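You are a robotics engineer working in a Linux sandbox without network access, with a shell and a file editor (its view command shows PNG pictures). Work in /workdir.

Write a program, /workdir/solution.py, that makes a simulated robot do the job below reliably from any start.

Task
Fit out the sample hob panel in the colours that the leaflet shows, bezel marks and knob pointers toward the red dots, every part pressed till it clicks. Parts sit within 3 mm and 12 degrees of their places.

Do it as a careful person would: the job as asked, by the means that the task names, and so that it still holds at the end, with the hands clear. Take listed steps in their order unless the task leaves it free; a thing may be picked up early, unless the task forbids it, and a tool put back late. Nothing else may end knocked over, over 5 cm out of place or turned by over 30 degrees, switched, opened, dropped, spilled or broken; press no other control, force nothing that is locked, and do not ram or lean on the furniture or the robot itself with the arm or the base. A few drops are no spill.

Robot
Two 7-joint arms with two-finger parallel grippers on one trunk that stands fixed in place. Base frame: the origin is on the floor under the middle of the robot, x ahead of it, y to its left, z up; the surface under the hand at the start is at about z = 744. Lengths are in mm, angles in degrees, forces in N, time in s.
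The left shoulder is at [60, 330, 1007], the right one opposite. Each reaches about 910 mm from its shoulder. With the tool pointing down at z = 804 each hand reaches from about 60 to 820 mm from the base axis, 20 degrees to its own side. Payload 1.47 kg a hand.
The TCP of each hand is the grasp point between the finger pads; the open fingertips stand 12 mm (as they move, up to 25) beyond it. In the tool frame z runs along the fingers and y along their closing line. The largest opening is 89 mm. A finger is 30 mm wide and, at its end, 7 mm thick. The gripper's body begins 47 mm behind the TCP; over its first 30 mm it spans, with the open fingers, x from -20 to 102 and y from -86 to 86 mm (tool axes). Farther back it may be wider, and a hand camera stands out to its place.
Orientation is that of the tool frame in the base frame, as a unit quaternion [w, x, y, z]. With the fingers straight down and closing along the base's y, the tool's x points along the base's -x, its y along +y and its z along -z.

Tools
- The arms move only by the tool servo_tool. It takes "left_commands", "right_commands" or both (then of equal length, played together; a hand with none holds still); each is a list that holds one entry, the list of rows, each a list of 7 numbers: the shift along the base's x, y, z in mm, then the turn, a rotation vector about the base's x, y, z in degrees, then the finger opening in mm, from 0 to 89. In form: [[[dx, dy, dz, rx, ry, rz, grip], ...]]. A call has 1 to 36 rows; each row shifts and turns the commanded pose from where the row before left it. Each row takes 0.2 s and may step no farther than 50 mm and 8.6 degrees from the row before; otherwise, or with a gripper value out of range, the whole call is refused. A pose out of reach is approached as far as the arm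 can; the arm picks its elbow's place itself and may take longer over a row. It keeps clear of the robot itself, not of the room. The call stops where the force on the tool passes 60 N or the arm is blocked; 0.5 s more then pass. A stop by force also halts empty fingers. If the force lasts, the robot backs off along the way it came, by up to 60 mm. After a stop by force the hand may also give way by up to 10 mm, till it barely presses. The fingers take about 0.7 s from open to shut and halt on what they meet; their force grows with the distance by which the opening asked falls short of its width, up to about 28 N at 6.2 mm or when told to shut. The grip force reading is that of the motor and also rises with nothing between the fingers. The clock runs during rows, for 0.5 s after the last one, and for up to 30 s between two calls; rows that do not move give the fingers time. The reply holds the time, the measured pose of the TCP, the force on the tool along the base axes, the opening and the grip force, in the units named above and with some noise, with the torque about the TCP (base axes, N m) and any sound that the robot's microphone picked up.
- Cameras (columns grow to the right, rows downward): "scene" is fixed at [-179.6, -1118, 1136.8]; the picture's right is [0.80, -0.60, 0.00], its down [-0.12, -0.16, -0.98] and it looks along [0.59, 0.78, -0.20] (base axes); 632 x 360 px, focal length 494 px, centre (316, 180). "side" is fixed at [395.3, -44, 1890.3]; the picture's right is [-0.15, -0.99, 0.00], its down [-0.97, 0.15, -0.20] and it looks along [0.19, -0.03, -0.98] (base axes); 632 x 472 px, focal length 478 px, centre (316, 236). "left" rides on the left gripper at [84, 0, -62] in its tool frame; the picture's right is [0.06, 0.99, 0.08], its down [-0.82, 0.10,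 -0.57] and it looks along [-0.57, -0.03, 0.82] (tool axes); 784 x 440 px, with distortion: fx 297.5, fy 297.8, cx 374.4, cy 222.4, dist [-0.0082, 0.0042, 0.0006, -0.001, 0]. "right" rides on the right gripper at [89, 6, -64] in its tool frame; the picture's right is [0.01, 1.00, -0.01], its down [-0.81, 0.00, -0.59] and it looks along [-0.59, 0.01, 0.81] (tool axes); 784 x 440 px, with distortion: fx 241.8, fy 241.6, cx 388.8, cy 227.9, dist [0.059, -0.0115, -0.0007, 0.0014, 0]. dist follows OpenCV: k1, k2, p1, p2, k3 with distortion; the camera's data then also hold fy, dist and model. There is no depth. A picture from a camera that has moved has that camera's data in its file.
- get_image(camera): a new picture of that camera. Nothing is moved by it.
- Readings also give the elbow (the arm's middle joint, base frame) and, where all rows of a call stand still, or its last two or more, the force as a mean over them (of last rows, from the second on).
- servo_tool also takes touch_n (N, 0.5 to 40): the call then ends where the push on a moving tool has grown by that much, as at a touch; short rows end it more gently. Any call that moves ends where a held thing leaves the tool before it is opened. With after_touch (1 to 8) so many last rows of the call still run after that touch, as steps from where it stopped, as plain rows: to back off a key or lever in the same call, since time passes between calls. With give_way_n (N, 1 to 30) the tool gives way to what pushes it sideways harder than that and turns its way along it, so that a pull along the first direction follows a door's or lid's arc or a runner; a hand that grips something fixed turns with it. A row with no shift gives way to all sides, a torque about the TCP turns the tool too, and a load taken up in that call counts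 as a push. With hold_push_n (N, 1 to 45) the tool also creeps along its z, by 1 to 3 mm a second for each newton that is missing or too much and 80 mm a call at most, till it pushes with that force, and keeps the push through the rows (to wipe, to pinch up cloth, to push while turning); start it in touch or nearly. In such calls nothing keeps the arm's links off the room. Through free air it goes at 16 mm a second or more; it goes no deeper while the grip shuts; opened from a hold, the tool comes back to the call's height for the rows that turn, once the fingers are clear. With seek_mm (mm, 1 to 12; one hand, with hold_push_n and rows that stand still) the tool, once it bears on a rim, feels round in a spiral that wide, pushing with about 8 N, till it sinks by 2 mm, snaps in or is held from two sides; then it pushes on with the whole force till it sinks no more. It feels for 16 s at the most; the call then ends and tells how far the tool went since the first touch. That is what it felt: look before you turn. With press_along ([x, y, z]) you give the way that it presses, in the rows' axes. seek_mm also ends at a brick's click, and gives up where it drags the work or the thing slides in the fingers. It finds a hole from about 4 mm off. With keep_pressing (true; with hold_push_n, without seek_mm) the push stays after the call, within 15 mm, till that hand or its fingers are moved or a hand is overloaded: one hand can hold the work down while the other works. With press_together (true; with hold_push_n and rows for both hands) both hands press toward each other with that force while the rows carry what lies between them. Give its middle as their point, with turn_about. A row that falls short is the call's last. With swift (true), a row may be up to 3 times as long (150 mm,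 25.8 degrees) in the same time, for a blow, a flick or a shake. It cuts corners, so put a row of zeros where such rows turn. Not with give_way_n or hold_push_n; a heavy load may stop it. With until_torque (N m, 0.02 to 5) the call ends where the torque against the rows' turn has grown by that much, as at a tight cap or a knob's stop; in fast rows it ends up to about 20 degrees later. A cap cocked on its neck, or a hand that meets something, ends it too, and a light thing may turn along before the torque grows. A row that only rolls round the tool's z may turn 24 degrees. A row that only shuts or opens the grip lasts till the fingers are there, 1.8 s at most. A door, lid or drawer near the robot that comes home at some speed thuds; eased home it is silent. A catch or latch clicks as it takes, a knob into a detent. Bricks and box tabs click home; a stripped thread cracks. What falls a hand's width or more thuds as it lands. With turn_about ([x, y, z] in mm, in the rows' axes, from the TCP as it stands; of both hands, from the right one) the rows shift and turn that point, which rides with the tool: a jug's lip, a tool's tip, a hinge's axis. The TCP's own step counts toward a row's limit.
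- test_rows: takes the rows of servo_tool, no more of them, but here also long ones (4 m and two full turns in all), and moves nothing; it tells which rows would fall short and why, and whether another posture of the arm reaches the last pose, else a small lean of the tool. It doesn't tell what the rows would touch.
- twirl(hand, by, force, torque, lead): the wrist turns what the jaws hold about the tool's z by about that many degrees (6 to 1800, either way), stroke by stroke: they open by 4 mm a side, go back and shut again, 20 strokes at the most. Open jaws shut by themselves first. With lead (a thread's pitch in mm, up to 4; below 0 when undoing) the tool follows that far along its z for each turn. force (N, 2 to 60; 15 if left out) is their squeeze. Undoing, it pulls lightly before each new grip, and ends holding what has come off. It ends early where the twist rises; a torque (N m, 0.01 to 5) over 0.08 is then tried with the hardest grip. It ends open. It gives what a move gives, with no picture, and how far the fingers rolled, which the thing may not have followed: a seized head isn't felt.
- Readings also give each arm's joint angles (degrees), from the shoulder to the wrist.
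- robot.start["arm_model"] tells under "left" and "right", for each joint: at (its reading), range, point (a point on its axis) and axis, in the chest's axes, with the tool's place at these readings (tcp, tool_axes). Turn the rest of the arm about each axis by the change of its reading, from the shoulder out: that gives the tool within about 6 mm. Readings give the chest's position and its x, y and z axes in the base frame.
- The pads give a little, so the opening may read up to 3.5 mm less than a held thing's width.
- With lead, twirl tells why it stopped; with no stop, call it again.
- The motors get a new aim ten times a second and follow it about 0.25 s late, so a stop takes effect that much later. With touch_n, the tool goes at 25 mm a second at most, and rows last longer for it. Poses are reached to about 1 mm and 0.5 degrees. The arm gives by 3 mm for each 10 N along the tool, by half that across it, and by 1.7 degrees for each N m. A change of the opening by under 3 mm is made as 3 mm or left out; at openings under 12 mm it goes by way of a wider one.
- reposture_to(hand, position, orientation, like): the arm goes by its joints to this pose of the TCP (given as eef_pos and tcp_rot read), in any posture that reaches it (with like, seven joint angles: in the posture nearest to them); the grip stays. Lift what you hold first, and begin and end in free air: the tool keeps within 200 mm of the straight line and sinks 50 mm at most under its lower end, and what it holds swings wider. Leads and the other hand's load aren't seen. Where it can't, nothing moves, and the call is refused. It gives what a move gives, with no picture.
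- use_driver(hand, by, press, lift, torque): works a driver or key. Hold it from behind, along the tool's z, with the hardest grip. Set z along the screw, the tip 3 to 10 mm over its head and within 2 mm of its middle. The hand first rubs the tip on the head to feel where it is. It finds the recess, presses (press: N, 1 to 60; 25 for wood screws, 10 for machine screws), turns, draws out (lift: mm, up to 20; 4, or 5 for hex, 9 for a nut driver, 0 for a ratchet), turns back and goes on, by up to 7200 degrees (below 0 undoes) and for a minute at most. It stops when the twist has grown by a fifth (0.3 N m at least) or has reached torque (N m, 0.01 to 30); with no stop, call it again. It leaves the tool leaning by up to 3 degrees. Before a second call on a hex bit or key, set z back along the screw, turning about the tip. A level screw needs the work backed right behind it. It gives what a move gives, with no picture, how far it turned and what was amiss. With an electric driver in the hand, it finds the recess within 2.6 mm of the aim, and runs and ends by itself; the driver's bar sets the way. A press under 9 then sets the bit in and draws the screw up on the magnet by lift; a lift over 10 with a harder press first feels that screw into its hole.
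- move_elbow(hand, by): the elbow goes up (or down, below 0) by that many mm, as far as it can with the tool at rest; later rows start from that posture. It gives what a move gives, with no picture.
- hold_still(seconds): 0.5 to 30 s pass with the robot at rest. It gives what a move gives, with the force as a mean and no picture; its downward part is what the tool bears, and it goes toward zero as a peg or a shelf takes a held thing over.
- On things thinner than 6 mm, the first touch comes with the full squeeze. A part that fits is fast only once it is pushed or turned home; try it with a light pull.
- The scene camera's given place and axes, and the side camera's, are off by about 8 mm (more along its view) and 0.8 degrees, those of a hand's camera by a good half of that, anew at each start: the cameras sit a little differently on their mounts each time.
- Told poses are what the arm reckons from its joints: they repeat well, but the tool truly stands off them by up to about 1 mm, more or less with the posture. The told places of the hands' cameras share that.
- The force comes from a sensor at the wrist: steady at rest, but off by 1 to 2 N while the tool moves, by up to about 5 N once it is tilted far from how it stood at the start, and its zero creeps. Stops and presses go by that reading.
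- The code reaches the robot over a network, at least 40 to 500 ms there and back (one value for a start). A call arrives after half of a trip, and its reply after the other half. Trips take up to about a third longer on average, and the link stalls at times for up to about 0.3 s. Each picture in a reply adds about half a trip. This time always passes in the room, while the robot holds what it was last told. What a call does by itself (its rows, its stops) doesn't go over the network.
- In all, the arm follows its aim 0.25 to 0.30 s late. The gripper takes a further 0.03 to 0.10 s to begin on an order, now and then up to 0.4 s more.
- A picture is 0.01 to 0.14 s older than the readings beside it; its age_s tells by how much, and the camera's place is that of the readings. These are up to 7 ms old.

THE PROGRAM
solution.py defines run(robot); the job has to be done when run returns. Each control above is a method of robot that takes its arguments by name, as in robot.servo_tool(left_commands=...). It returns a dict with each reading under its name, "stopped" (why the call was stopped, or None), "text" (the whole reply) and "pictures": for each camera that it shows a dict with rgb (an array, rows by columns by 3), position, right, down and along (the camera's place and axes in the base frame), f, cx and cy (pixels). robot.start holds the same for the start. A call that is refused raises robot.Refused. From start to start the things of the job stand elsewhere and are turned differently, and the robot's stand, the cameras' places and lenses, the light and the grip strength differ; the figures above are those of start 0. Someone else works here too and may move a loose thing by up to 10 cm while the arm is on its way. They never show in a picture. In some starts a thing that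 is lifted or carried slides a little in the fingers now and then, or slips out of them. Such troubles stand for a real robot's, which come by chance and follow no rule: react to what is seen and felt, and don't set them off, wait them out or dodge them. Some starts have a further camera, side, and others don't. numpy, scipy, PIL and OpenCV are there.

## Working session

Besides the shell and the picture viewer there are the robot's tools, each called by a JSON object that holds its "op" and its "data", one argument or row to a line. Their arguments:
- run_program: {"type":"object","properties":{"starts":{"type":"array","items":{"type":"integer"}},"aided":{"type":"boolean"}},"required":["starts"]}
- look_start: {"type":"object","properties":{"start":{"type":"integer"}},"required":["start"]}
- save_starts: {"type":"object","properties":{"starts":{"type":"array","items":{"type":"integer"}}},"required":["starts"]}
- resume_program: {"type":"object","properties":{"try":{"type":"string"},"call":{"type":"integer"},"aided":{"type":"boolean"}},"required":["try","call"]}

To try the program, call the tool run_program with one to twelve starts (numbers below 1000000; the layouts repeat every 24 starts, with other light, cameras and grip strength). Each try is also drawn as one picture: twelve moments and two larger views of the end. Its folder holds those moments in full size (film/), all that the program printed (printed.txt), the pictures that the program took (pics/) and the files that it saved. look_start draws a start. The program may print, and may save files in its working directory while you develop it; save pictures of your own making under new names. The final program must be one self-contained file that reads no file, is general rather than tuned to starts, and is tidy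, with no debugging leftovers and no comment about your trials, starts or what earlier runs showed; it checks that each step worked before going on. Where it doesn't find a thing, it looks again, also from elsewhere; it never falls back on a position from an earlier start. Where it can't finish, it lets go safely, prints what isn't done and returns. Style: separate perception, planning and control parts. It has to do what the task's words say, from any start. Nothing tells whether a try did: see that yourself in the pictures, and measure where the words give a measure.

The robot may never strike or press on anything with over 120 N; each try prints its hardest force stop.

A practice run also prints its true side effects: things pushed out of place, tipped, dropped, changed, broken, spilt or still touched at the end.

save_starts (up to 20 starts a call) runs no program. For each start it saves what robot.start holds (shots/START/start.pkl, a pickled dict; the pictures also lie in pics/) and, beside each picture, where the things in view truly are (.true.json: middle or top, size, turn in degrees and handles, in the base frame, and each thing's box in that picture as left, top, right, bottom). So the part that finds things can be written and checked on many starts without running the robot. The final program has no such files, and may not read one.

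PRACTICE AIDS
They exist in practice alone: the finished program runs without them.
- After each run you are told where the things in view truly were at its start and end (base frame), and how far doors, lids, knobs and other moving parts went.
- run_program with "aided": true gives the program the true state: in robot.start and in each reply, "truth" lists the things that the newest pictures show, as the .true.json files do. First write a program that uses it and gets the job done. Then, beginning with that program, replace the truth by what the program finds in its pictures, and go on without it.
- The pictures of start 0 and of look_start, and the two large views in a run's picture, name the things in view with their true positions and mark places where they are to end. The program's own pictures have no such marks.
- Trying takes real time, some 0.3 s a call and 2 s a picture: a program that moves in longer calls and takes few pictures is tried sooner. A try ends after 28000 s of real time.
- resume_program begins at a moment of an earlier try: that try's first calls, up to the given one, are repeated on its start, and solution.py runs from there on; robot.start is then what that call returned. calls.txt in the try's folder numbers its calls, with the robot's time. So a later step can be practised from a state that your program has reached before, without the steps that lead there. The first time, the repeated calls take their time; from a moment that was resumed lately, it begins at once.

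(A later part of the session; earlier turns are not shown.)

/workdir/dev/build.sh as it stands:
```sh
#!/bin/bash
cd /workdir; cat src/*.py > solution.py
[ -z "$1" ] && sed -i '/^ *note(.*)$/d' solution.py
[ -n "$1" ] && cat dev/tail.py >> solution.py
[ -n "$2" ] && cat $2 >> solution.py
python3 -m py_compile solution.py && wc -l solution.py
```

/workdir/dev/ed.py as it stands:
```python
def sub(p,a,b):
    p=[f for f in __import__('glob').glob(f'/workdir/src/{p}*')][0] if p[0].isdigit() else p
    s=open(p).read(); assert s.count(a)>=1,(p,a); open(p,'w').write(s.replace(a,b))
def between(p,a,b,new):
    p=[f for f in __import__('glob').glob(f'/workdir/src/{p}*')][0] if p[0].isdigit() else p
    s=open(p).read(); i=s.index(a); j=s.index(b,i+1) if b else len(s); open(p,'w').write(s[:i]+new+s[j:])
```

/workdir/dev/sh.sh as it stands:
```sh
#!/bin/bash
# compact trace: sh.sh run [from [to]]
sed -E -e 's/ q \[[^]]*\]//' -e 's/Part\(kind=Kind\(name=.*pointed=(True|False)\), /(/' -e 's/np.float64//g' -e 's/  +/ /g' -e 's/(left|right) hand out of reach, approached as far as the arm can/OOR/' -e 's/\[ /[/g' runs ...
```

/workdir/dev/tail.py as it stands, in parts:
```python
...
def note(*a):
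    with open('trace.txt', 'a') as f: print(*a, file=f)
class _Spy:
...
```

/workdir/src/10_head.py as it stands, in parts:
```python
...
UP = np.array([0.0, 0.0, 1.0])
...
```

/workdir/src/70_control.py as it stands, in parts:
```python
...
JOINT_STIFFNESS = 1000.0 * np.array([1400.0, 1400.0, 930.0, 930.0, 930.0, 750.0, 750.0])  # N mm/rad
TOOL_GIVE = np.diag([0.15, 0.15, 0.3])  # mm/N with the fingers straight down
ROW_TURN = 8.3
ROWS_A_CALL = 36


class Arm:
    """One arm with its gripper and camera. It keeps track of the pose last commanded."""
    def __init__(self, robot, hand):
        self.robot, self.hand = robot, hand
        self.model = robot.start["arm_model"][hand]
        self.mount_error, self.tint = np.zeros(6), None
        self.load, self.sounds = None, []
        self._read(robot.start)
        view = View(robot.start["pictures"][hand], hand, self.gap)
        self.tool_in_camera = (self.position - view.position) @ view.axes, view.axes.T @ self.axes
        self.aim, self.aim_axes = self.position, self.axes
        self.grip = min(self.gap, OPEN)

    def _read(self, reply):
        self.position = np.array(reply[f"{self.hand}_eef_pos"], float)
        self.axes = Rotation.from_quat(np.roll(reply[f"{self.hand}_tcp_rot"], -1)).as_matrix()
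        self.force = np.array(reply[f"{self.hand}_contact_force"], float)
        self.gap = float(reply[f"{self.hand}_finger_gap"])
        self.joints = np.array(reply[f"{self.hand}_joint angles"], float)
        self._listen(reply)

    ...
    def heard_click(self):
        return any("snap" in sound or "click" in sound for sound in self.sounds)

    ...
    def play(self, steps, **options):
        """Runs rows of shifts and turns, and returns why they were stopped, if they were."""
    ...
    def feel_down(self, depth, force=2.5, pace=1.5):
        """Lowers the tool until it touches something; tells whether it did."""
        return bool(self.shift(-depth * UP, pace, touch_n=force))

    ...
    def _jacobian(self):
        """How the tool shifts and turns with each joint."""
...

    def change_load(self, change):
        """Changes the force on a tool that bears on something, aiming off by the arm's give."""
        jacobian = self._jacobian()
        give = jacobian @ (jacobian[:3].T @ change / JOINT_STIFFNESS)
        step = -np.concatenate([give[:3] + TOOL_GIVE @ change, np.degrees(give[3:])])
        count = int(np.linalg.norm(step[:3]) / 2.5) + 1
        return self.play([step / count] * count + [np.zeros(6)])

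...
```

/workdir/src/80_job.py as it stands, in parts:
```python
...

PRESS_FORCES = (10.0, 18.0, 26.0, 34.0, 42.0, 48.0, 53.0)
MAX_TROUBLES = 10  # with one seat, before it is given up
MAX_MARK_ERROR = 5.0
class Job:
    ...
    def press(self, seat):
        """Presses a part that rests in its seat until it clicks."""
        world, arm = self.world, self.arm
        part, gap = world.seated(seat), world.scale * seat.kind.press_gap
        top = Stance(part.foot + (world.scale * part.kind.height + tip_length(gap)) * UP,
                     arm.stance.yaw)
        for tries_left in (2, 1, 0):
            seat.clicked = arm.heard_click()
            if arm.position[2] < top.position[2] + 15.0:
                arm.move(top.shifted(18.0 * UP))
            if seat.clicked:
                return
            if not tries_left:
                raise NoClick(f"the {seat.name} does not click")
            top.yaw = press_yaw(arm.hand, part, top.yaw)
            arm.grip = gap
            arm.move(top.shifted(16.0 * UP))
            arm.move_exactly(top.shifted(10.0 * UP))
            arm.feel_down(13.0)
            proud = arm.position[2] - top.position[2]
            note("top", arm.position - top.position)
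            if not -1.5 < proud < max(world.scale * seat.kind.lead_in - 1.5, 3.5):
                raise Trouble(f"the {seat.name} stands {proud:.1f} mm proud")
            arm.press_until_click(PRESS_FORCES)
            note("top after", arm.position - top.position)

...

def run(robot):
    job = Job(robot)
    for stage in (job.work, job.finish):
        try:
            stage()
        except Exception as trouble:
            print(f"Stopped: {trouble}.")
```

```bash
cd /workdir && ls runs/016_start120* | head -20; sed -n 208,222p runs/016_start120*/calls.txt | cut -c1-260; cat src/60_plan.py
```

```text
calls.txt
film
film.png
log001.pkl
log002.pkl
log003.pkl
log004.pkl
log005.pkl
log006.pkl
log007.pkl
log008.pkl
log009.pkl
log010.pkl
log011.pkl
log012.pkl
log013.pkl
log014.pkl
log015.pkl
log016.pkl
log017.pkl
208 369.7 s servo_tool
209 373.1 s servo_tool
210 373.5 s get_image
211 375.3 s servo_tool
212 376.1 s servo_tool
213 378.5 s servo_tool
214 380.1 s servo_tool
215 381.8 s servo_tool
216 383.4 s servo_tool
217 385.1 s servo_tool
218 387.2 s servo_tool
219 388.2 s servo_tool
220 389.2 s servo_tool
221 392.7 s servo_tool
222 393.7 s servo_tool
# ======================================================================================
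# Planning
# ======================================================================================

ARM_REACH = 632.0   # from the shoulder to the wrist, short of the full stretch
WRIST = (76.0, 247.0)  # how far it stands off the tool's axis and behind the TCP
MAX_ROLL = 150.0    # of the last joint, short of its end
LEANS = (0.0, 15.0, 25.0, 35.0, 45.0, 55.0, 62.0)
CAMERA = np.array([88.0, 0.0, -63.0])  # roughly, in the tool frame


@dataclass
class Stance:
    """A pose of the tool with its closing line level."""

    position: np.ndarray
    yaw: float
    lean: float = 0.0

    @property
    def axes(self):
        return tool_axes(self.yaw, self.lean)

    def shifted(self, shift):
        return Stance(self.position + shift, self.yaw, self.lean)

    def at_height(self, z):
        return Stance(at_height(self.position, z), self.yaw, self.lean)

    def is_like(self, other):
        return (level_distance(self.position, other.position) < 12.0
                and abs(wrap(self.yaw - other.yaw, 180.0)) < 15.0)


@dataclass
class Grasp:
    """How a part is taken: by what width, and with the tool how turned and shifted against it."""

    twist: float
    lean: float
    width: float
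    margin: float     # on each side of it while the fingers are open
    tip_height: float  # over its foot
    ahead: float      # of its middle, toward the camera's side

    def stance(self, part):
        yaw = wrap((part.angle or 0.0) + self.twist)
        edge = -14.0 * np.sign(self.lean)
        lowest = part.foot + self.tip_height * UP + self.ahead * direction(yaw)
        lowest = lowest + edge * (1.0 if part.tipped else 0.2) * direction(yaw)
        return Stance(lowest - tool_axes(yaw, self.lean) @ [edge, 0.0, tip_length(self.width)], yaw,
                      self.lean)

    @property
    def opening(self):
        return self.width + 2 * self.margin


class Load:
    """A part as it sits in a gripper."""

    def __init__(self, part, scale, stance):
        self.part = part
        self.middle = (part.middle(scale) - stance.position) @ stance.axes * [1.0, 0.0, 1.0]
        self.points = np.vstack(part.shape(scale)) @ stance.axes + self.middle
        self.axis = part.axes[:, 2] @ stance.axes
        self.twist = stance.yaw - (part.angle or 0.0)
        if part.kind.length:
            self.twist -= wrap(self.twist, 90.0)

    def hang(self, axes):
        """From the TCP to the part's foot, with the tool turned like this."""
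        return at_height(axes @ self.middle, (self.points @ axes[2]).min())

    def tilt(self, lean):
        return math.degrees(math.acos(np.clip(tool_axes(0.0, lean)[2] @ self.axis, -1.0, 1.0)))


def plan_steps(knob_colours, cap_colours):
    """The seats, grouped in the leaflet's steps."""
    bezels = [Seat(BEZEL, u) for u in SPINDLE_U]
    knobs = [Seat(KNOB, seat.u, colour, seat) for seat, colour in zip(bezels, knob_colours)]
    caps = [Seat(CAP, seat.u, colour, seat) for seat, colour in zip(knobs, cap_colours)]
    return [bezels, knobs, caps, [Seat(KEY, STUD_U), Seat(LENS, TIMER_U)]]


# ---- What the arms reach ---------------------------------------------------------------


def other_hand(hand):
    return "left" if hand == "right" else "right"


def nearest_hands(point):
    return sorted(SIDE, key=lambda hand: level_distance(point, SHOULDER[hand]))


def azimuth(hand, point):
    return heading(np.asarray(point)[:2] - SHOULDER[hand][:2])


def roll_of(hand, stance):
    """The last joint's angle, roughly: zero with the camera on the side away from the shoulder."""
    return wrap(stance.yaw - azimuth(hand, stance.position))


def stretch(hand, stance):
    """How far the wrist stands from the shoulder."""
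    along = stance.axes[:, 2]
    flange = stance.position - WRIST[1] * along - SHOULDER[hand]
    ahead = flange @ along
    return math.hypot(ahead, np.linalg.norm(flange - ahead * along) - WRIST[0])


def in_reach(hand, stance, spare=0.0):
    return (200.0 < stretch(hand, stance) < ARM_REACH - spare
            and abs(roll_of(hand, stance)) <= MAX_ROLL
            and SIDE[hand] * stance.position[1] > -270.0)


def hands_over(point, spare=0.0):
    """The hands that reach a point with the fingers straight down, the nearer one first."""
    return [hand for hand in nearest_hands(point)
            if in_reach(hand, Stance(point + 70.0 * UP, azimuth(hand, point)), spare)]


def gripper_points(hand, stance, gap):
    """Points on the outside of the fingers, the gripper, its camera and the wrist."""
    points = finger_points(gap, np.linspace(-17.5, 17.5, 7), (0, 4, 8, 12, 17, 23, 30, 40, 50, 60, 72))
    points.append(box_corners((-25.0, 38.0), (-60.0, 0.0, 60.0), (-47.0,)))
    points.append(box_corners((-40.0, 40.0), (-45.0, 0.0, 45.0), (-80.0, -150.0, -WRIST[1])))
    points.append(box_corners((60.0, 85.0, 112.0), (-35.0, 0.0, 35.0), (-47.0, -110.0)))
    if abs(roll_of(hand, stance)) < 70.0:
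        points.append(box_corners((-WRIST[0] - 45.0,), (-45.0, 0.0, 45.0), (-215.0, -280.0)))
    return stance.position + np.concatenate(points) @ stance.axes.T


def parking(hand):
    return Stance(np.array([480.0, 610.0 * SIDE[hand], 940.0]), 0.0)


def last_stance(hand):
    """High over the near edge of the table, with the panel in sight."""
    return Stance(np.array([470.0, 200.0 * SIDE[hand], 1000.0]), 0.0, 35.0)


def drawn_in(hand, stance):
    """The stance moved to a distance from the shoulder at which it can rise and lean freely."""
    distance = level_distance(stance.position, SHOULDER[hand])
    shift = np.clip(distance, 450.0, 620.0) - distance
    return stance.shifted(shift * direction(azimuth(hand, stance.position)))


def easy_stance(hand, stance):
    """A stance near this one, with the fingers straight down, in which the tool turns freely."""
    return replace(drawn_in(hand, stance), lean=0.0)


def plan_way(world, hand, start, goal, hang):
    """Stances that lead up, over the things on the table and down; the load hangs that far."""
    corners = [start, goal]
    if abs(start.lean - goal.lean) > 12.0 or (goal.lean and abs(wrap(start.yaw - goal.yaw)) > 45.0):
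        corners[1:1] = [easy_stance(hand, end) for end in corners if abs(end.lean) > 5.0]
    z = hang + 14.0 + max(world.free_height(a.position, b.position)
                          for a, b in zip(corners, corners[1:]))
    return [corner.at_height(max(z, corner.position[2])) for corner in corners] + [goal]


# ---- Which part goes where, and how it is held ------------------------------------------


def fitting_hands(world, part, seat):
    """The hands that can take a part straight from where it lies to its seat."""
    if not world.lies_well(part):
        return []
    return [hand for hand in hands_over(world.seated(seat).foot) if hand in hands_over(part.foot, 4.0)]


def choose_task(world, seats, busy_hand):
    """The seat to fill next and the part for it, with the fewest hand-overs and changes of hand."""
    parts = list({part: None for seat in seats for part in world.parts_for(seat)})
    costs = np.full((len(seats), len(parts)), 1e6)
    for (i, seat), (j, part) in itertools.product(enumerate(seats), enumerate(parts)):
        if part in world.parts_for(seat):
            costs[i, j] = (level_distance(part.foot, world.seated(seat).foot) - 5000 * part.score
                           + 1000 * (not fitting_hands(world, part, seat)))
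    tasks = [(seats[i], parts[j]) for i, j in zip(*linear_sum_assignment(costs)) if costs[i, j] < 1e6]

    def rank(task):
        seat, part = task
        hands = fitting_hands(world, part, seat) or nearest_hands(part.foot)[:1]
        return seat.troubles // 3, world.lies_well(part), busy_hand not in hands

    return min(tasks, key=rank, default=(seats[0], None))


def seat_yaw(world, hand, seat, twist):
    """The easiest yaw of the tool that has a part, held with this twist, right on its seat."""
    part = world.seated(seat)
    if part.kind.length:
        twists = [twist, twist + 180.0]
    elif part.kind.pointed:
        twists = [twist]
    else:
        twists = np.array([0.0, 15.0, -15.0, 180.0, 165.0, -165.0]) + 90.0 * (part.kind is KEY)
    ahead = azimuth(hand, part.foot)
    return min((part.angle + twist for twist in twists), key=lambda yaw: abs(wrap(yaw - ahead)))


def grasp_twists(part):
    """The tool's yaws against a part's own angle, each with the width gripped and a cost."""
    kind = part.kind
    for twist in np.arange(-180.0, 180.0, 90.0 if kind.length and not part.tipped else 10.0):
        sideways = abs(wrap(twist, 180.0))
        if part.tipped:
            width = np.ptp(part.shape(1.0) @ direction(part.angle + twist + 90.0))
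            steep = math.sin(math.radians(part.tilt))
            yield twist, width, width / 2 + steep * (sideways / 4 + 8.0 * (abs(twist) > 90.0))
        elif kind.length:
            yield twist, kind.length if sideways else kind.width, sideways / 20.0
        elif part.tilt:
            yield twist, kind.foot_width, 0.0
        elif kind is KNOB:
            yield twist, kind.width, min(sideways / 40.0, 1.0) ** 2 + 15.0 * (sideways > 40.0)
        else:
            yield twist, kind.width, 0.0


def tip_heights(part, lean, scanty):
    """How high over a part's foot the fingertips may go, the best first, at scale 1."""
    half = -part.shape(1.0)[..., 2].min()
    if part.tipped:
        heights = [max(half - depth + 0.24 * min(lean, 0.0), 1.5) for depth in (8.0, 4.0)]
    elif part.tilt:
        heights = [{KNOB: 16.0, KEY: 9.2, CAP: 6.2}.get(part.kind, part.kind.grip_height)]
    else:
        heights = [(4.5 if part.kind is KNOB else 2.0) if lean else part.kind.grip_height]
    if scanty:
        upright = abs(part.axes[2, 2])
        highest = half + (part.kind.height / 2 - 4.0) * upright - 2.0 * (1 - upright)
        heights += list(np.linspace(heights[-1], highest, 3)[1:])
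    return heights


def grasp_options(world, hand, part, lean, seat, scanty):
    """The grasps in reach at one lean, with costs; scanty ones hold by the fingers' very edges."""
    heights, aheads = tip_heights(part, lean, scanty), (0.0, 6.0, -6.0, 11.0, -11.0)[:3 + 2 * scanty]
    skirt = 2.0 * (part.kind is KNOB and not part.tilt) + 3.0 * bool(part.tilt)
    for (twist, width, cost), (rank, height), ahead in itertools.product(
            grasp_twists(part), enumerate(heights), aheads):
        grasp = Grasp(twist, lean, world.scale * width, 6.0 + skirt, world.scale * height, ahead)
        stance = grasp.stance(part)
        rolls = [roll_of(hand, stance)]
        if seat:
            goal = Stance(world.seated(seat).foot, seat_yaw(world, hand, seat, twist))
            rolls.append(roll_of(hand, goal))
        if (abs(rolls[-1]) > MAX_ROLL or (seat and cost > 10.0) or (lean > 0 and ahead > 0)
                or not in_reach(hand, stance) or not in_reach(hand, stance.shifted(60.0 * UP))):
            continue
        cost += sum((roll / 110.0) ** 4 for roll in rolls) + abs(rolls[0] - rolls[-1]) / 300.0
        cost += abs(ahead - 6.0 * (part.tipped and part.tilt > 50.0 and abs(twist) < 90.0)) / 2.5
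        cost += 3.0 * rank + 6.0 * sum(stance.is_like(other) for other in world.failed_grasps)
        yield cost, grasp
        yield cost + 2.5, replace(grasp, margin=2.5 if scanty else 3.5 + skirt / 2)


def plan_grasp(world, hand, part, present_yaw, seat=None):
    """The best clear grasp: upright and fit for the seat, or without one, leaning if need be."""
    leans = (-15.0, *LEANS) if 75.0 < part.tilt < 130.0 else LEANS
    rounds = [(1.0, 0.0)] if seat else itertools.product((1.0, 0.3, -1.5), leans)
    for least_room, lean in rounds:
        best_cost, best = math.inf, None
        for cost, grasp in sorted(grasp_options(world, hand, part, lean, seat, least_room < 1.0),
                                  key=lambda option: option[0]):
            cost += min(abs(wrap(grasp.stance(part).yaw - present_yaw)), 30.0) / 30.0
            if cost < best_cost:
                room = grasp_room(world, hand, part, grasp)
                cost += 16.0 / max(room - least_room + 1.0, 1e-6)
                if room > least_room and cost < best_cost:
                    best_cost, best = cost, grasp
        if best:
            return best
    return None


def grasp_room(world, hand, part, grasp, ignore=None):
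    """How near the gripper comes to anything else while it closes on a part."""
    stance = grasp.stance(part)
    points = np.vstack([gripper_points(hand, stance, gap) for gap in (grasp.opening, grasp.width)])
    return world.clearance(points, ignore or part).min() if points[:, 2].min() > world.table_z else -9.0


def plan_set_down(world, hand, load, stance, takers):
    """A stance that sets a load, as upright as it will go, where one of the takers can pick it."""
    lean = min((stance.lean, *LEANS), key=lambda lean: round(load.tilt(lean) / 4))
    if load.tilt(lean) > 50.0:
        lean = stance.lean
    spots = world.panel.to_base(level_grid(np.arange(-200.0, 500.0, 15.0),
                                           np.arange(-170.0, 171.0, 10.0), -PANEL_HEIGHT))
    spots = spots[world.on_table(spots)]
    room = np.minimum(world.clearance(spots) - world.scale * load.part.kind.radius, 45.0)
    way = np.linalg.norm(spots - at_height(stance.position, world.table_z), axis=1)
    rolls = sorted((-110.0, -75.0, -40.0, 0.0, 40.0, 75.0, 110.0),
                   key=lambda roll: abs(roll - roll_of(hand, stance)))
    if 50.0 < load.tilt(lean) < 130.0:
        rolls.sort(key=lambda roll: abs(wrap(roll - load.twist)))
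    elif lean - stance.lean > 35.0:
        rolls = [roll for roll in rolls if abs(roll) > 70.0]
    for index in np.argsort(way / 25.0 - room):
        spot = spots[index]
        if room[index] < 12.0 or not set(takers) & set(hands_over(spot, 25.0)):
            continue
        for roll in rolls:
            yaw = azimuth(hand, spot) + roll
            down = Stance(spot - load.hang(tool_axes(yaw, lean)), yaw, lean)
            tip = 15.0 * abs(down.axes[2, 0]) - tip_length(load.part.kind.width) * down.axes[2, 2]
            down = down.at_height(max(down.position[2], world.table_z + tip))
            points = gripper_points(hand, down, 2 * load.part.kind.radius + 14)
            if (in_reach(hand, down, 15.0) and world.clearance(points).min() > 6.0
                    and points[:, 2].min() > world.table_z - 1.0):
                return down
    raise Trouble("there is no free spot on the table")


def press_yaw(hand, part, yaw):
    """The yaw nearest to this one at which shut fingers keep off a knob's pointer."""
    if part.kind is not KNOB:
        return yaw
    ahead = azimuth(hand, part.foot)
    return min((part.angle + 75.0, part.angle - 75.0),
               key=lambda option: abs(wrap(option - ahead) - 0.7 * wrap(yaw - ahead)))


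def beside_seat(world, hand, start, over):
    """The stance from which a load crosses onto the panel by the shortest way, if it is one."""
    u, v, _ = world.panel.from_base(start.position) - world.panel.from_base(over.position)
    aside = math.copysign(world.scale * (PANEL_V + 45.0), v) * direction(world.panel.dots_heading)
    worth_it = abs(u) > 0.6 * abs(v) and abs(v) > PANEL_V
    return [over.shifted(aside)] if worth_it and in_reach(hand, over.shifted(aside), 8.0) else []


def meeting_stance(world, hand):
    """Where a hand points level at the other one, to pass a part to it or take one."""
    return Stance(np.array([470.0, 40.0 * SIDE[hand], world.table_z + 190.0]), -90.0 * SIDE[hand], 90.0)


# ---- Where to look from ------------------------------------------------------------------


def survey_stances(hand, again=False):
    """Stances from which a hand's camera takes in its half of the table."""
    side = SIDE[hand]
    if again:
        return [Stance(np.array([x, side * y, 990.0]), 0.0, 20.0)
                for x, y in ((430.0, 520.0), (430.0, 130.0), (650.0, 130.0), (650.0, 520.0))]
    return [Stance(np.array([560.0, side * y, 1020.0]), -90.0 * side, 15.0)
            for y in (470.0, 260.0, 50.0)]


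def far_side_stances(hand):
    """Stances from which a hand's camera takes in the far side of the table."""
    return [Stance(np.array([620.0, SIDE[hand] * y, 1020.0]), -15.0 * SIDE[hand], 40.0)
            for y in (400.0, 130.0)]


def calibration_stances(hand, panel, rise=0.0):
    """Stances over the spindles that differ in roll, height and lean."""
    over = panel.to_base([105.0, 0.0, rise])
    ahead = azimuth(hand, over)
    over = over - max(level_distance(over, SHOULDER[hand]) - 650.0, 0.0) * direction(ahead)
    side = SIDE[hand]
    return [Stance(over + 210.0 * UP - 30.0 * direction(ahead), ahead - 50.0 * side, 25.0),
            Stance(over + 105.0 * UP, ahead - 120.0 * side),
            Stance(over + 150.0 * UP, ahead - 40.0 * side),
            Stance(over + 100.0 * UP - 30.0 * direction(ahead), ahead + 20.0 * side, 30.0),
            Stance(over + 90.0 * UP, ahead + 50.0 * side),
            Stance(over + 120.0 * UP, ahead + 120.0 * side)]


def hover_stance(world, hand, above, gap):
    """From over a grasp, drawn back so that the fingers don't hide the part, and clear of things."""
    back = above.shifted(-20.0 * direction(above.yaw))
    hover = back if not above.lean and in_reach(hand, back) else above
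    while min(world.clearance(gripper_points(hand, end.at_height(hover.position[2]), gap)).min()
              for end in (hover, above)) < 10.0:
        hover = hover.shifted(8.0 * UP)
    return hover


def aimed_stances(world, hand, point, distance, leans):
    """Free stances with a point in plain sight of the camera, each with its line of sight."""
    floor = world.free_height(point, point, 130.0) + 15.0
    for yaw, lean, slant in itertools.product(range(-180, 180, 15), leans, (18, 26, 34)):
        axes = tool_axes(yaw, lean)
        sight = axes @ [-math.sin(math.radians(slant)), 0.0, math.cos(math.radians(slant))]
        stance = Stance(point - distance * sight - axes @ CAMERA, yaw, lean)
        if in_reach(hand, stance, 8.0) and stretch(hand, stance) > 260.0:
            points = gripper_points(hand, stance, OPEN)
            if points[:, 2].min() > floor and world.clearance(points).min() > 18.0:
                yield stance, sight


def reading_stances(world):
    """Hands and stances that show the leaflet's chart, the clearest first."""
    options = []
    for hand, distance in itertools.product(SIDE, (150.0, 175.0, 210.0, 260.0)):
        aimed = [(-sight @ world.leaflet.axes[:, 2] / distance - abs(stance.lean) * 2e-5, hand, stance)
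                 for stance, sight in aimed_stances(world, hand, world.leaflet.chart, distance,
                                                    (-30, -15, 0, 35, 50))]
        options += sorted(aimed, key=lambda option: -option[0])[:1]
    return [option[1:] for option in sorted(options, key=lambda option: -option[0])]


def viewing_stances(world, hand, point, distance):
    """Up to three stances that show a point from sides as different as can be."""
    options = [(stance, sight)
               for stance, sight in aimed_stances(world, hand, point, distance, (0, 20, 45))
               if sight[2] < -0.75]
    chosen = [max(options, key=lambda option: option[1][2])] if options else []
    for _ in range(2 * len(chosen)):
        chosen.append(min(options, key=lambda option: option[0].lean / 300.0
                          + max(option[1] @ sight for _, sight in chosen)))
    return sorted((stance for stance, _ in chosen), key=lambda stance: roll_of(hand, stance))
```

```bash
cd /workdir && cat > /tmp/e.py <<'EOF'
exec(open('dev/ed.py').read())
between('70','    def change_load(self, change):',None,'''    def _give(self, force):
        """How far a force on the tool shifts and turns it off its aim."""
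        jacobian = self._jacobian()
        give = jacobian @ (jacobian[:3].T @ force / JOINT_STIFFNESS)
        return np.concatenate([give[:3] + TOOL_GIVE @ force, np.degrees(give[3:])])

    def change_load(self, change, lift=0.0):
        """Changes the force on a tool that bears on something, without dragging it sideways."""
        step = -self._give(change)
        count = int(np.linalg.norm(step[:3]) / 2.5) + 1
        return self.play([step / count] * count + [[0.0, 0.0, lift, 0.0, 0.0, 0.0]])

    def push_hard(self, zero):
        """Lets the robot build up the push by itself, where plain rows would stall the arm."""
        step = -self._give(HARD_PUSH * UP - (self.force - zero)) * [1, 1, 0, 1, 1, 1]
        self.play([step / 6] * 6 + [np.zeros(6)] * 4, hold_push_n=HARD_PUSH)

    def press_until_click(self):
        """From a light touch, pushes straight down in steps until it clicks, then lifts off."""
        zero = self.force
        for force in PRESS_FORCES:
            stopped = self.change_load(force * UP - (self.force - zero))
            if "blocked" in stopped and not self.heard_click():
                self.push_hard(zero)
            if stopped or self.heard_click():
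                break
        self.change_load((zero - self.force) * (not stopped), lift=8.0)

''')
sub('70','ROWS_A_CALL = 36\n','ROWS_A_CALL = 36\nPRESS_FORCES = (10.0, 18.0, 26.0, 34.0, 42.0, 48.0, 53.0)\nHARD_PUSH = 45.0\n')
sub('80','PRESS_FORCES = (10.0, 18.0, 26.0, 34.0, 42.0, 48.0, 53.0)\n','')
sub('80','arm.press_until_click(PRESS_FORCES)','arm.press_until_click()')
EOF
python3 /tmp/e.py
python3 - <<'EOF'
import pickle,json
s=pickle.load(open('/workdir/shots/0/start.pkl','rb'))
m=json.dumps({k:(v.tolist() if hasattr(v,'tolist') else v) for k,v in s['arm_model']['right'].items()})
open('/workdir/dev/e3.py','w').write('''

def run(robot):
    spy=_Spy(robot)
    arm=Arm.__new__(Arm); arm.robot=spy; arm.hand='right'; arm.model=%s
    arm.load=None; arm.sounds=[]; arm._read(robot.start); arm.aim,arm.aim_axes=arm.position,arm.axes; arm.grip=0.0
    zero=arm.force
    note('push hard on unclicked'); arm.push_hard(zero); arm.play([np.zeros(6)]); arm.change_load(np.zeros(3),8.0)
    for k in range(3):
        arm.sounds.clear(); note('again'); arm.feel_down(13.0); arm.press_until_click()
'''%m)
EOF
dev/build.sh dev dev/e3.py; ls -d runs/016_start120*
```

```text
2422 solution.py
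runs/016_start120
```

{"op": "resume_program", "data": {
  "try": "016_start120",
  "call": 213,
  "aided": true
}}

```text
start 120: the program crashed; ended at 379 s after 0 calls; force stops 0; side effects: hob knob0 is still touched; picture: runs/018_start120/film.png
truly, at the start (base frame, mm): knob bezel middle [619.0, 202.0, 749.0], turned -166.0 degrees; knob bezel middle [754.0, -365.0, 749.0], turned 163.0 degrees; knob bezel middle [775.0, 14.0, 749.0], turned -65.0 degrees; knob bezel middle [732.0, 380.0, 749.0], turned 136.0 degrees; hob knob middle [546.0, -368.0, 758.0], turned 71.0 degrees; hob knob middle [404.0, -131.0, 758.0], turned 174.0 degrees; hob knob middle [577.0, -513.0, 758.0], turned -67.0 degrees; hob knob middle [650.0, -334.0, 758.0], turned 147.0 degrees; centre cap middle [613.0, 350.0, 751.0], turned -36.0 degrees; centre cap middle [795.0, 136.0, 751.0], turned -118.0 degrees; centre cap middle [718.0, -156.0, 751.0], turned -110.0 degrees; centre cap middle [524.0, -98.0, 751.0], turned 146.0 degrees; timer lens middle [494.0, 183.0, 752.0], turned -106.0 degrees; spark key middle [433.0, -295.0, 753.0], turned 142.0 degrees
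truly, at the end (base frame, mm): knob bezel middle [603.0, 89.0, 772.0], turned -92.0 degrees; knob bezel middle [595.0, -126.0, 772.0], turned -91.0 degrees; knob bezel middle [598.0, -54.0, 772.0], turned -92.0 degrees; knob bezel middle [600.0, 17.0, 772.0], turned -91.0 degrees; hob knob middle [603.0, 89.0, 791.0], turned -90.0 degrees; hob knob middle [600.0, 17.0, 790.0], turned -93.0 degrees; hob knob middle [577.0, -513.0, 758.0], turned -67.0 degrees; hob knob middle [650.0, -334.0, 758.0], turned 147.0 degrees; centre cap middle [613.0, 350.0, 751.0], turned -36.0 degrees; centre cap middle [795.0, 136.0, 751.0], turned -118.0 degrees; centre cap middle [718.0, -156.0, 751.0], turned -110.0 degrees; centre cap middle [524.0, -98.0, 751.0], turned 146.0 degrees; timer lens middle [494.0, 183.0, 752.0], turned -106.0 degrees; spark key middle [433.0, -295.0, 753.0], turned 142.0 degrees; leaflet middle [950.0, -10.0, 881.0], turned -91.0 degrees
Traceback (most recent call last):
  File "solution.py", line 2417, in run
    arm=Arm.__new__(Arm); arm.robot=spy; arm.hand='right'; arm.model={"at": [66.59, -12.94, -37.2, 121.66, -8.34, 68.97, -146.88], "range": [[-175.0, 175.0], [-116.0, 118.0], [-175.0, 175.0], [-3.0, 181.0], [-175.0, 175.0], [-95.0, 178.0], [-175.0, 175.0]], "point": [[60.0, -330.0, 0.0], [60.0, -330.0, 0.0], [33.9, -390.2, 285.6], [79.2, -365.4, 294.9], [376.1, -185.1, 243.2], [376.1, -185.1, 243.2], [439.7, -143.7, 146.2]], "axis": [[0.0, 0.0, 1.0], [-0.9177, 0.3972, 0.0], [-0.089, -0.2055, 0.9746], [-0.497, 0.8572, 0.1354], [0.7814, 0.5099, -0.3598], [-0.5464, 0.8375, 0.0001], [-0.0008, -0.0004, -1.0]], "slides": [false, false, false, false, false, false, false], "tcp": [439.6, -143.7, -3.6], "tool_axes": [[-1.0, 0.0, 0.0008], [0.0, 1.0, -0.0004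], [-0.0008, -0.0004, -1.0]]}
                                                                                                                                                                                                                                                                                                                                                                                                                                                                                                                                                                                                                                                ^^^^^
NameError: name 'false' is not defined. Did you mean: 'False'?
```

```bash
cd /workdir && sed -i 's/false/False/g' dev/e3.py && dev/build.sh dev dev/e3.py
```

```text
2422 solution.py
```

{"op": "resume_program", "data": {
  "try": "016_start120",
  "call": 213,
  "aided": true
}}

```text
start 120: the program ran to its end; ended at 428 s after 27 calls; force stops 0; side effects: the hand isn't clear of hob knob0; picture: runs/019_start120/film.png
truly, at the start (base frame, mm): knob bezel middle [619.0, 202.0, 749.0], turned -166.0 degrees; knob bezel middle [754.0, -365.0, 749.0], turned 163.0 degrees; knob bezel middle [775.0, 14.0, 749.0], turned -65.0 degrees; knob bezel middle [732.0, 380.0, 749.0], turned 136.0 degrees; hob knob middle [546.0, -368.0, 758.0], turned 71.0 degrees; hob knob middle [404.0, -131.0, 758.0], turned 174.0 degrees; hob knob middle [577.0, -513.0, 758.0], turned -67.0 degrees; hob knob middle [650.0, -334.0, 758.0], turned 147.0 degrees; centre cap middle [613.0, 350.0, 751.0], turned -36.0 degrees; centre cap middle [795.0, 136.0, 751.0], turned -118.0 degrees; centre cap middle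 [718.0, -156.0, 751.0], turned -110.0 degrees; centre cap middle [524.0, -98.0, 751.0], turned 146.0 degrees; timer lens middle [494.0, 183.0, 752.0], turned -106.0 degrees; spark key middle [433.0, -295.0, 753.0], turned 142.0 degrees
truly, at the end (base frame, mm): knob bezel middle [603.0, 89.0, 772.0], turned -92.0 degrees; knob bezel middle [595.0, -126.0, 772.0], turned -91.0 degrees; knob bezel middle [598.0, -54.0, 772.0], turned -92.0 degrees; knob bezel middle [600.0, 17.0, 772.0], turned -91.0 degrees; hob knob middle [603.0, 89.0, 790.0], turned -90.0 degrees; hob knob middle [600.0, 17.0, 790.0], turned -93.0 degrees; hob knob middle [577.0, -513.0, 758.0], turned -67.0 degrees; hob knob middle [650.0, -334.0, 758.0], turned 147.0 degrees; centre cap middle [613.0, 350.0, 751.0], turned -36.0 degrees; centre cap middle [795.0, 136.0, 751.0], turned -118.0 degrees; centre cap middle [718.0, -156.0, 751.0], turned -110.0 degrees; centre cap middle [524.0, -98.0, 751.0], turned 146.0 degrees; timer lens middle [494.0, 183.0, 752.0], turned -106.0 degrees; spark key middle [433.0, -295.0, 753.0], turned 142.0 degrees; leaflet middle [950.0, -10.0, 881.0], turned -91.0 degrees
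```

```bash
cd /workdir && W=220 dev/sh.sh 019_start120
```

```text
push hard on unclicked
#1 r t 381.6 p [603. 88.4 826.7] F [-1.9 -0.5 2.6] g 0.0 hold_push_n=45.0 the arm was blocked heard: snap
#2 r t 382.4 p [603.2 88.5 826.7] F [-1.8 -0.8 3.1] g 0.0 
#3 r t 383.5 p [603.1 88.7 833.4] F [-0.3 0.2 0. ] g 0.0 
again
#4 r t 385.5 p [603.2 88.7 826.6] F [-0.4 0.2 0.6] g 0.0 touch_n=2.5 TOUCH
#5 r t 387.2 p [603.2 88.7 826.6] F [-0.9 0. 9.2] g 0.0 
#6 r t 388.8 p [603.1 88.7 826.5] F [-0.8 -0.6 18.1] g 0.0 
#7 r t 390.4 p [603.2 88.7 826.5] F [-0.4 -0.2 25.2] g 0.0 
#8 r t 392.1 p [603.2 88.8 826.5] F [-1.9 -1. 34.4] g 0.0 
#9 r t 394.2 p [603.4 88.4 826.6] F [-1.7 -0.6 3.2] g 0.0 the arm was blocked
#10 r t 397.3 p [603.8 88.3 826.8] F [-2.5 -0.7 3.6] g 0.0 hold_push_n=45.0 the arm was blocked
#11 r t 398.4 p [603.9 89.3 833.5] F [-0.3 0.2 -0.1] g 0.0 
again
#12 r t 400.5 p [604. 89. 826.6] F [-0.5 0.1 0.8] g 0.0 touch_n=2.5 TOUCH
#13 r t 402.1 p [604.1 88.9 826.6] F [-0.3 0.6 9.3] g 0.0 
#14 r t 403.7 p [604. 88.9 826.5] F [-0.2 0. 17.7] g 0.0 
#15 r t 405.4 p [604.1 89. 826.5] F [-0.2 0.4 25.3] g 0.0 
#16 r t 407.0 p [604.2 89. 826.5] F [-1.3 -0.3 34. ] g 0.0 
#17 r t 409.2 p [604.5 88.2 826.6] F [-2.4 -1.7 4.4] g 0.0 the arm was blocked
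#18 r t 412.3 p [604.9 87.7 826.6] F [-2. -0.9 3.5] g 0.0 hold_push_n=45.0 the arm was blocked
#19 r t 413.3 p [604.5 88.6 833.4] F [-0.2 0.3 -0.3] g 0.0 
again
#20 r t 415.4 p [605.1 88.7 827. ] F [-0.5 0. 0.9] g 0.0 touch_n=2.5 TOUCH
#21 r t 417.1 p [605. 88.5 826.9] F [-0.6 0.6 9.3] g 0.0 
#22 r t 418.7 p [604.9 88.6 826.9] F [0. 0.1 17.9] g 0.0 
#23 r t 420.4 p [605. 88.6 826.8] F [0. 0.7 25.2] g 0.0 
#24 r t 422.0 p [605. 88.6 826.8] F [0.1 0.1 33.7] g 0.0 
#25 r t 424.1 p [605.3 88.2 826.9] F [-0.9 0.1 1.2] g 0.0 the arm was blocked
#26 r t 427.3 p [605.7 87.8 826.8] F [-2.1 -0.6 3.2] g 0.0 hold_push_n=45.0 the arm was blocked
#27 r t 428.3 p [605.4 88.2 833.9] F [-0.2 0.4 -0.4] g 0.0 
```

```bash
cd /workdir && python3 - <<'EOF'
s=open('dev/e3.py').read()
s=s[:s.index("    note('push hard")]+'''    for pre, extra, tn in ((10,42,38),(16,42,38)):
        arm.change_load(pre*UP-(arm.force-zero))
        step=-arm._give(extra*UP); count=int(np.linalg.norm(step[:3])/2.5)+1
        note('rows',count+1,arm.play([step/count]*count+[np.zeros(6)],touch_n=tn))
        arm.aim,arm.aim_axes=arm.position,arm.axes
        arm.change_load(np.zeros(3),8.0); arm.feel_down(13.0)
    for f in (48,53):
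        note('plain',f,arm.change_load(f*UP-(arm.force-zero)))
    arm.change_load(np.zeros(3),8.0)
'''
open('dev/e3.py','w').write(s)
EOF
dev/build.sh dev dev/e3.py
```

```text
2428 solution.py
```

{"op": "resume_program", "data": {
  "try": "016_start120",
  "call": 213,
  "aided": true
}}

```text
start 120: the program ran to its end; ended at 408 s after 11 calls; force stops 0; side effects: the hand isn't clear of hob knob0; picture: runs/020_start120/film.png
truly, at the start (base frame, mm): knob bezel middle [619.0, 202.0, 749.0], turned -166.0 degrees; knob bezel middle [754.0, -365.0, 749.0], turned 163.0 degrees; knob bezel middle [775.0, 14.0, 749.0], turned -65.0 degrees; knob bezel middle [732.0, 380.0, 749.0], turned 136.0 degrees; hob knob middle [546.0, -368.0, 758.0], turned 71.0 degrees; hob knob middle [404.0, -131.0, 758.0], turned 174.0 degrees; hob knob middle [577.0, -513.0, 758.0], turned -67.0 degrees; hob knob middle [650.0, -334.0, 758.0], turned 147.0 degrees; centre cap middle [613.0, 350.0, 751.0], turned -36.0 degrees; centre cap middle [795.0, 136.0, 751.0], turned -118.0 degrees; centre cap middle [718.0, -156.0, 751.0], turned -110.0 degrees; centre cap middle [524.0, -98.0, 751.0], turned 146.0 degrees; timer lens middle [494.0, 183.0, 752.0], turned -106.0 degrees; spark key middle [433.0, -295.0, 753.0], turned 142.0 degrees
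truly, at the end (base frame, mm): knob bezel middle [603.0, 89.0, 772.0], turned -92.0 degrees; knob bezel middle [595.0, -126.0, 772.0], turned -91.0 degrees; knob bezel middle [598.0, -54.0, 772.0], turned -92.0 degrees; knob bezel middle [600.0, 17.0, 772.0], turned -91.0 degrees; hob knob middle [603.0, 89.0, 790.0], turned -90.0 degrees; hob knob middle [600.0, 17.0, 790.0], turned -93.0 degrees; hob knob middle [577.0, -513.0, 758.0], turned -67.0 degrees; hob knob middle [650.0, -334.0, 758.0], turned 147.0 degrees; centre cap middle [613.0, 350.0, 751.0], turned -36.0 degrees; centre cap middle [795.0, 136.0, 751.0], turned -118.0 degrees; centre cap middle [718.0, -156.0, 751.0], turned -110.0 degrees; centre cap middle [524.0, -98.0, 751.0], turned 146.0 degrees; timer lens middle [494.0, 183.0, 752.0], turned -106.0 degrees; spark key middle [433.0, -295.0, 753.0], turned 142.0 degrees; leaflet middle [950.0, -10.0, 881.0], turned -91.0 degrees
```

```bash
cd /workdir && W=260 dev/sh.sh 020_start120
```

```text
#1 r t 380.1 p [603.1 88.8 828. ] F [-0.6 0.4 9.4] g 0.0 
#2 r t 384.5 p [603.5 88.7 826.7] F [-1.7 -0.9 2.6] g 0.0 touch_n=38 the arm was blocked heard: snap
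rows 16 stopped in row 16 (right hand): the arm was blocked; the commanded pose is now the measured one
#3 r t 385.5 p [603.5 89.7 833.6] F [-0.5 0.2 -0.5] g 0.0 
#4 r t 387.6 p [603.9 89.1 826.9] F [-0.2 0. 0.6] g 0.0 touch_n=2.5 TOUCH
#5 r t 389.6 p [604. 89.3 826.8] F [-1.7 -1.2 14.8] g 0.0 
#6 r t 393.6 p [604.8 88.8 826.6] F [-2.2 -1.1 3.2] g 0.0 touch_n=38 TOUCH
rows 16 stopped in row 16 (right hand): the force on the tool changed by as much as was asked; the commanded pose now lies on the row's line, as far along as the tool got
#7 r t 394.6 p [604.7 89.8 833.4] F [-0.2 0.2 0. ] g 0.0 
#8 r t 396.8 p [605.1 89.3 826.7] F [-0.4 -0.2 0.8] g 0.0 touch_n=2.5 TOUCH
#9 r t 401.5 p [605. 89. 826.7] F [-1.4 -0.3 2.5] g 0.0 the arm was blocked
plain 48 stopped in row 18 (right hand): the arm was blocked; the commanded pose is now the measured one
#10 r t 406.4 p [605.3 88.8 826.5] F [-2.8 -1. 4.5] g 0.0 the arm was blocked
plain 53 stopped in row 19 (right hand): the arm was blocked; the commanded pose is now the measured one
#11 r t 407.5 p [605.5 89.6 833.4] F [0. 0.2 0.1] g 0.0 
```

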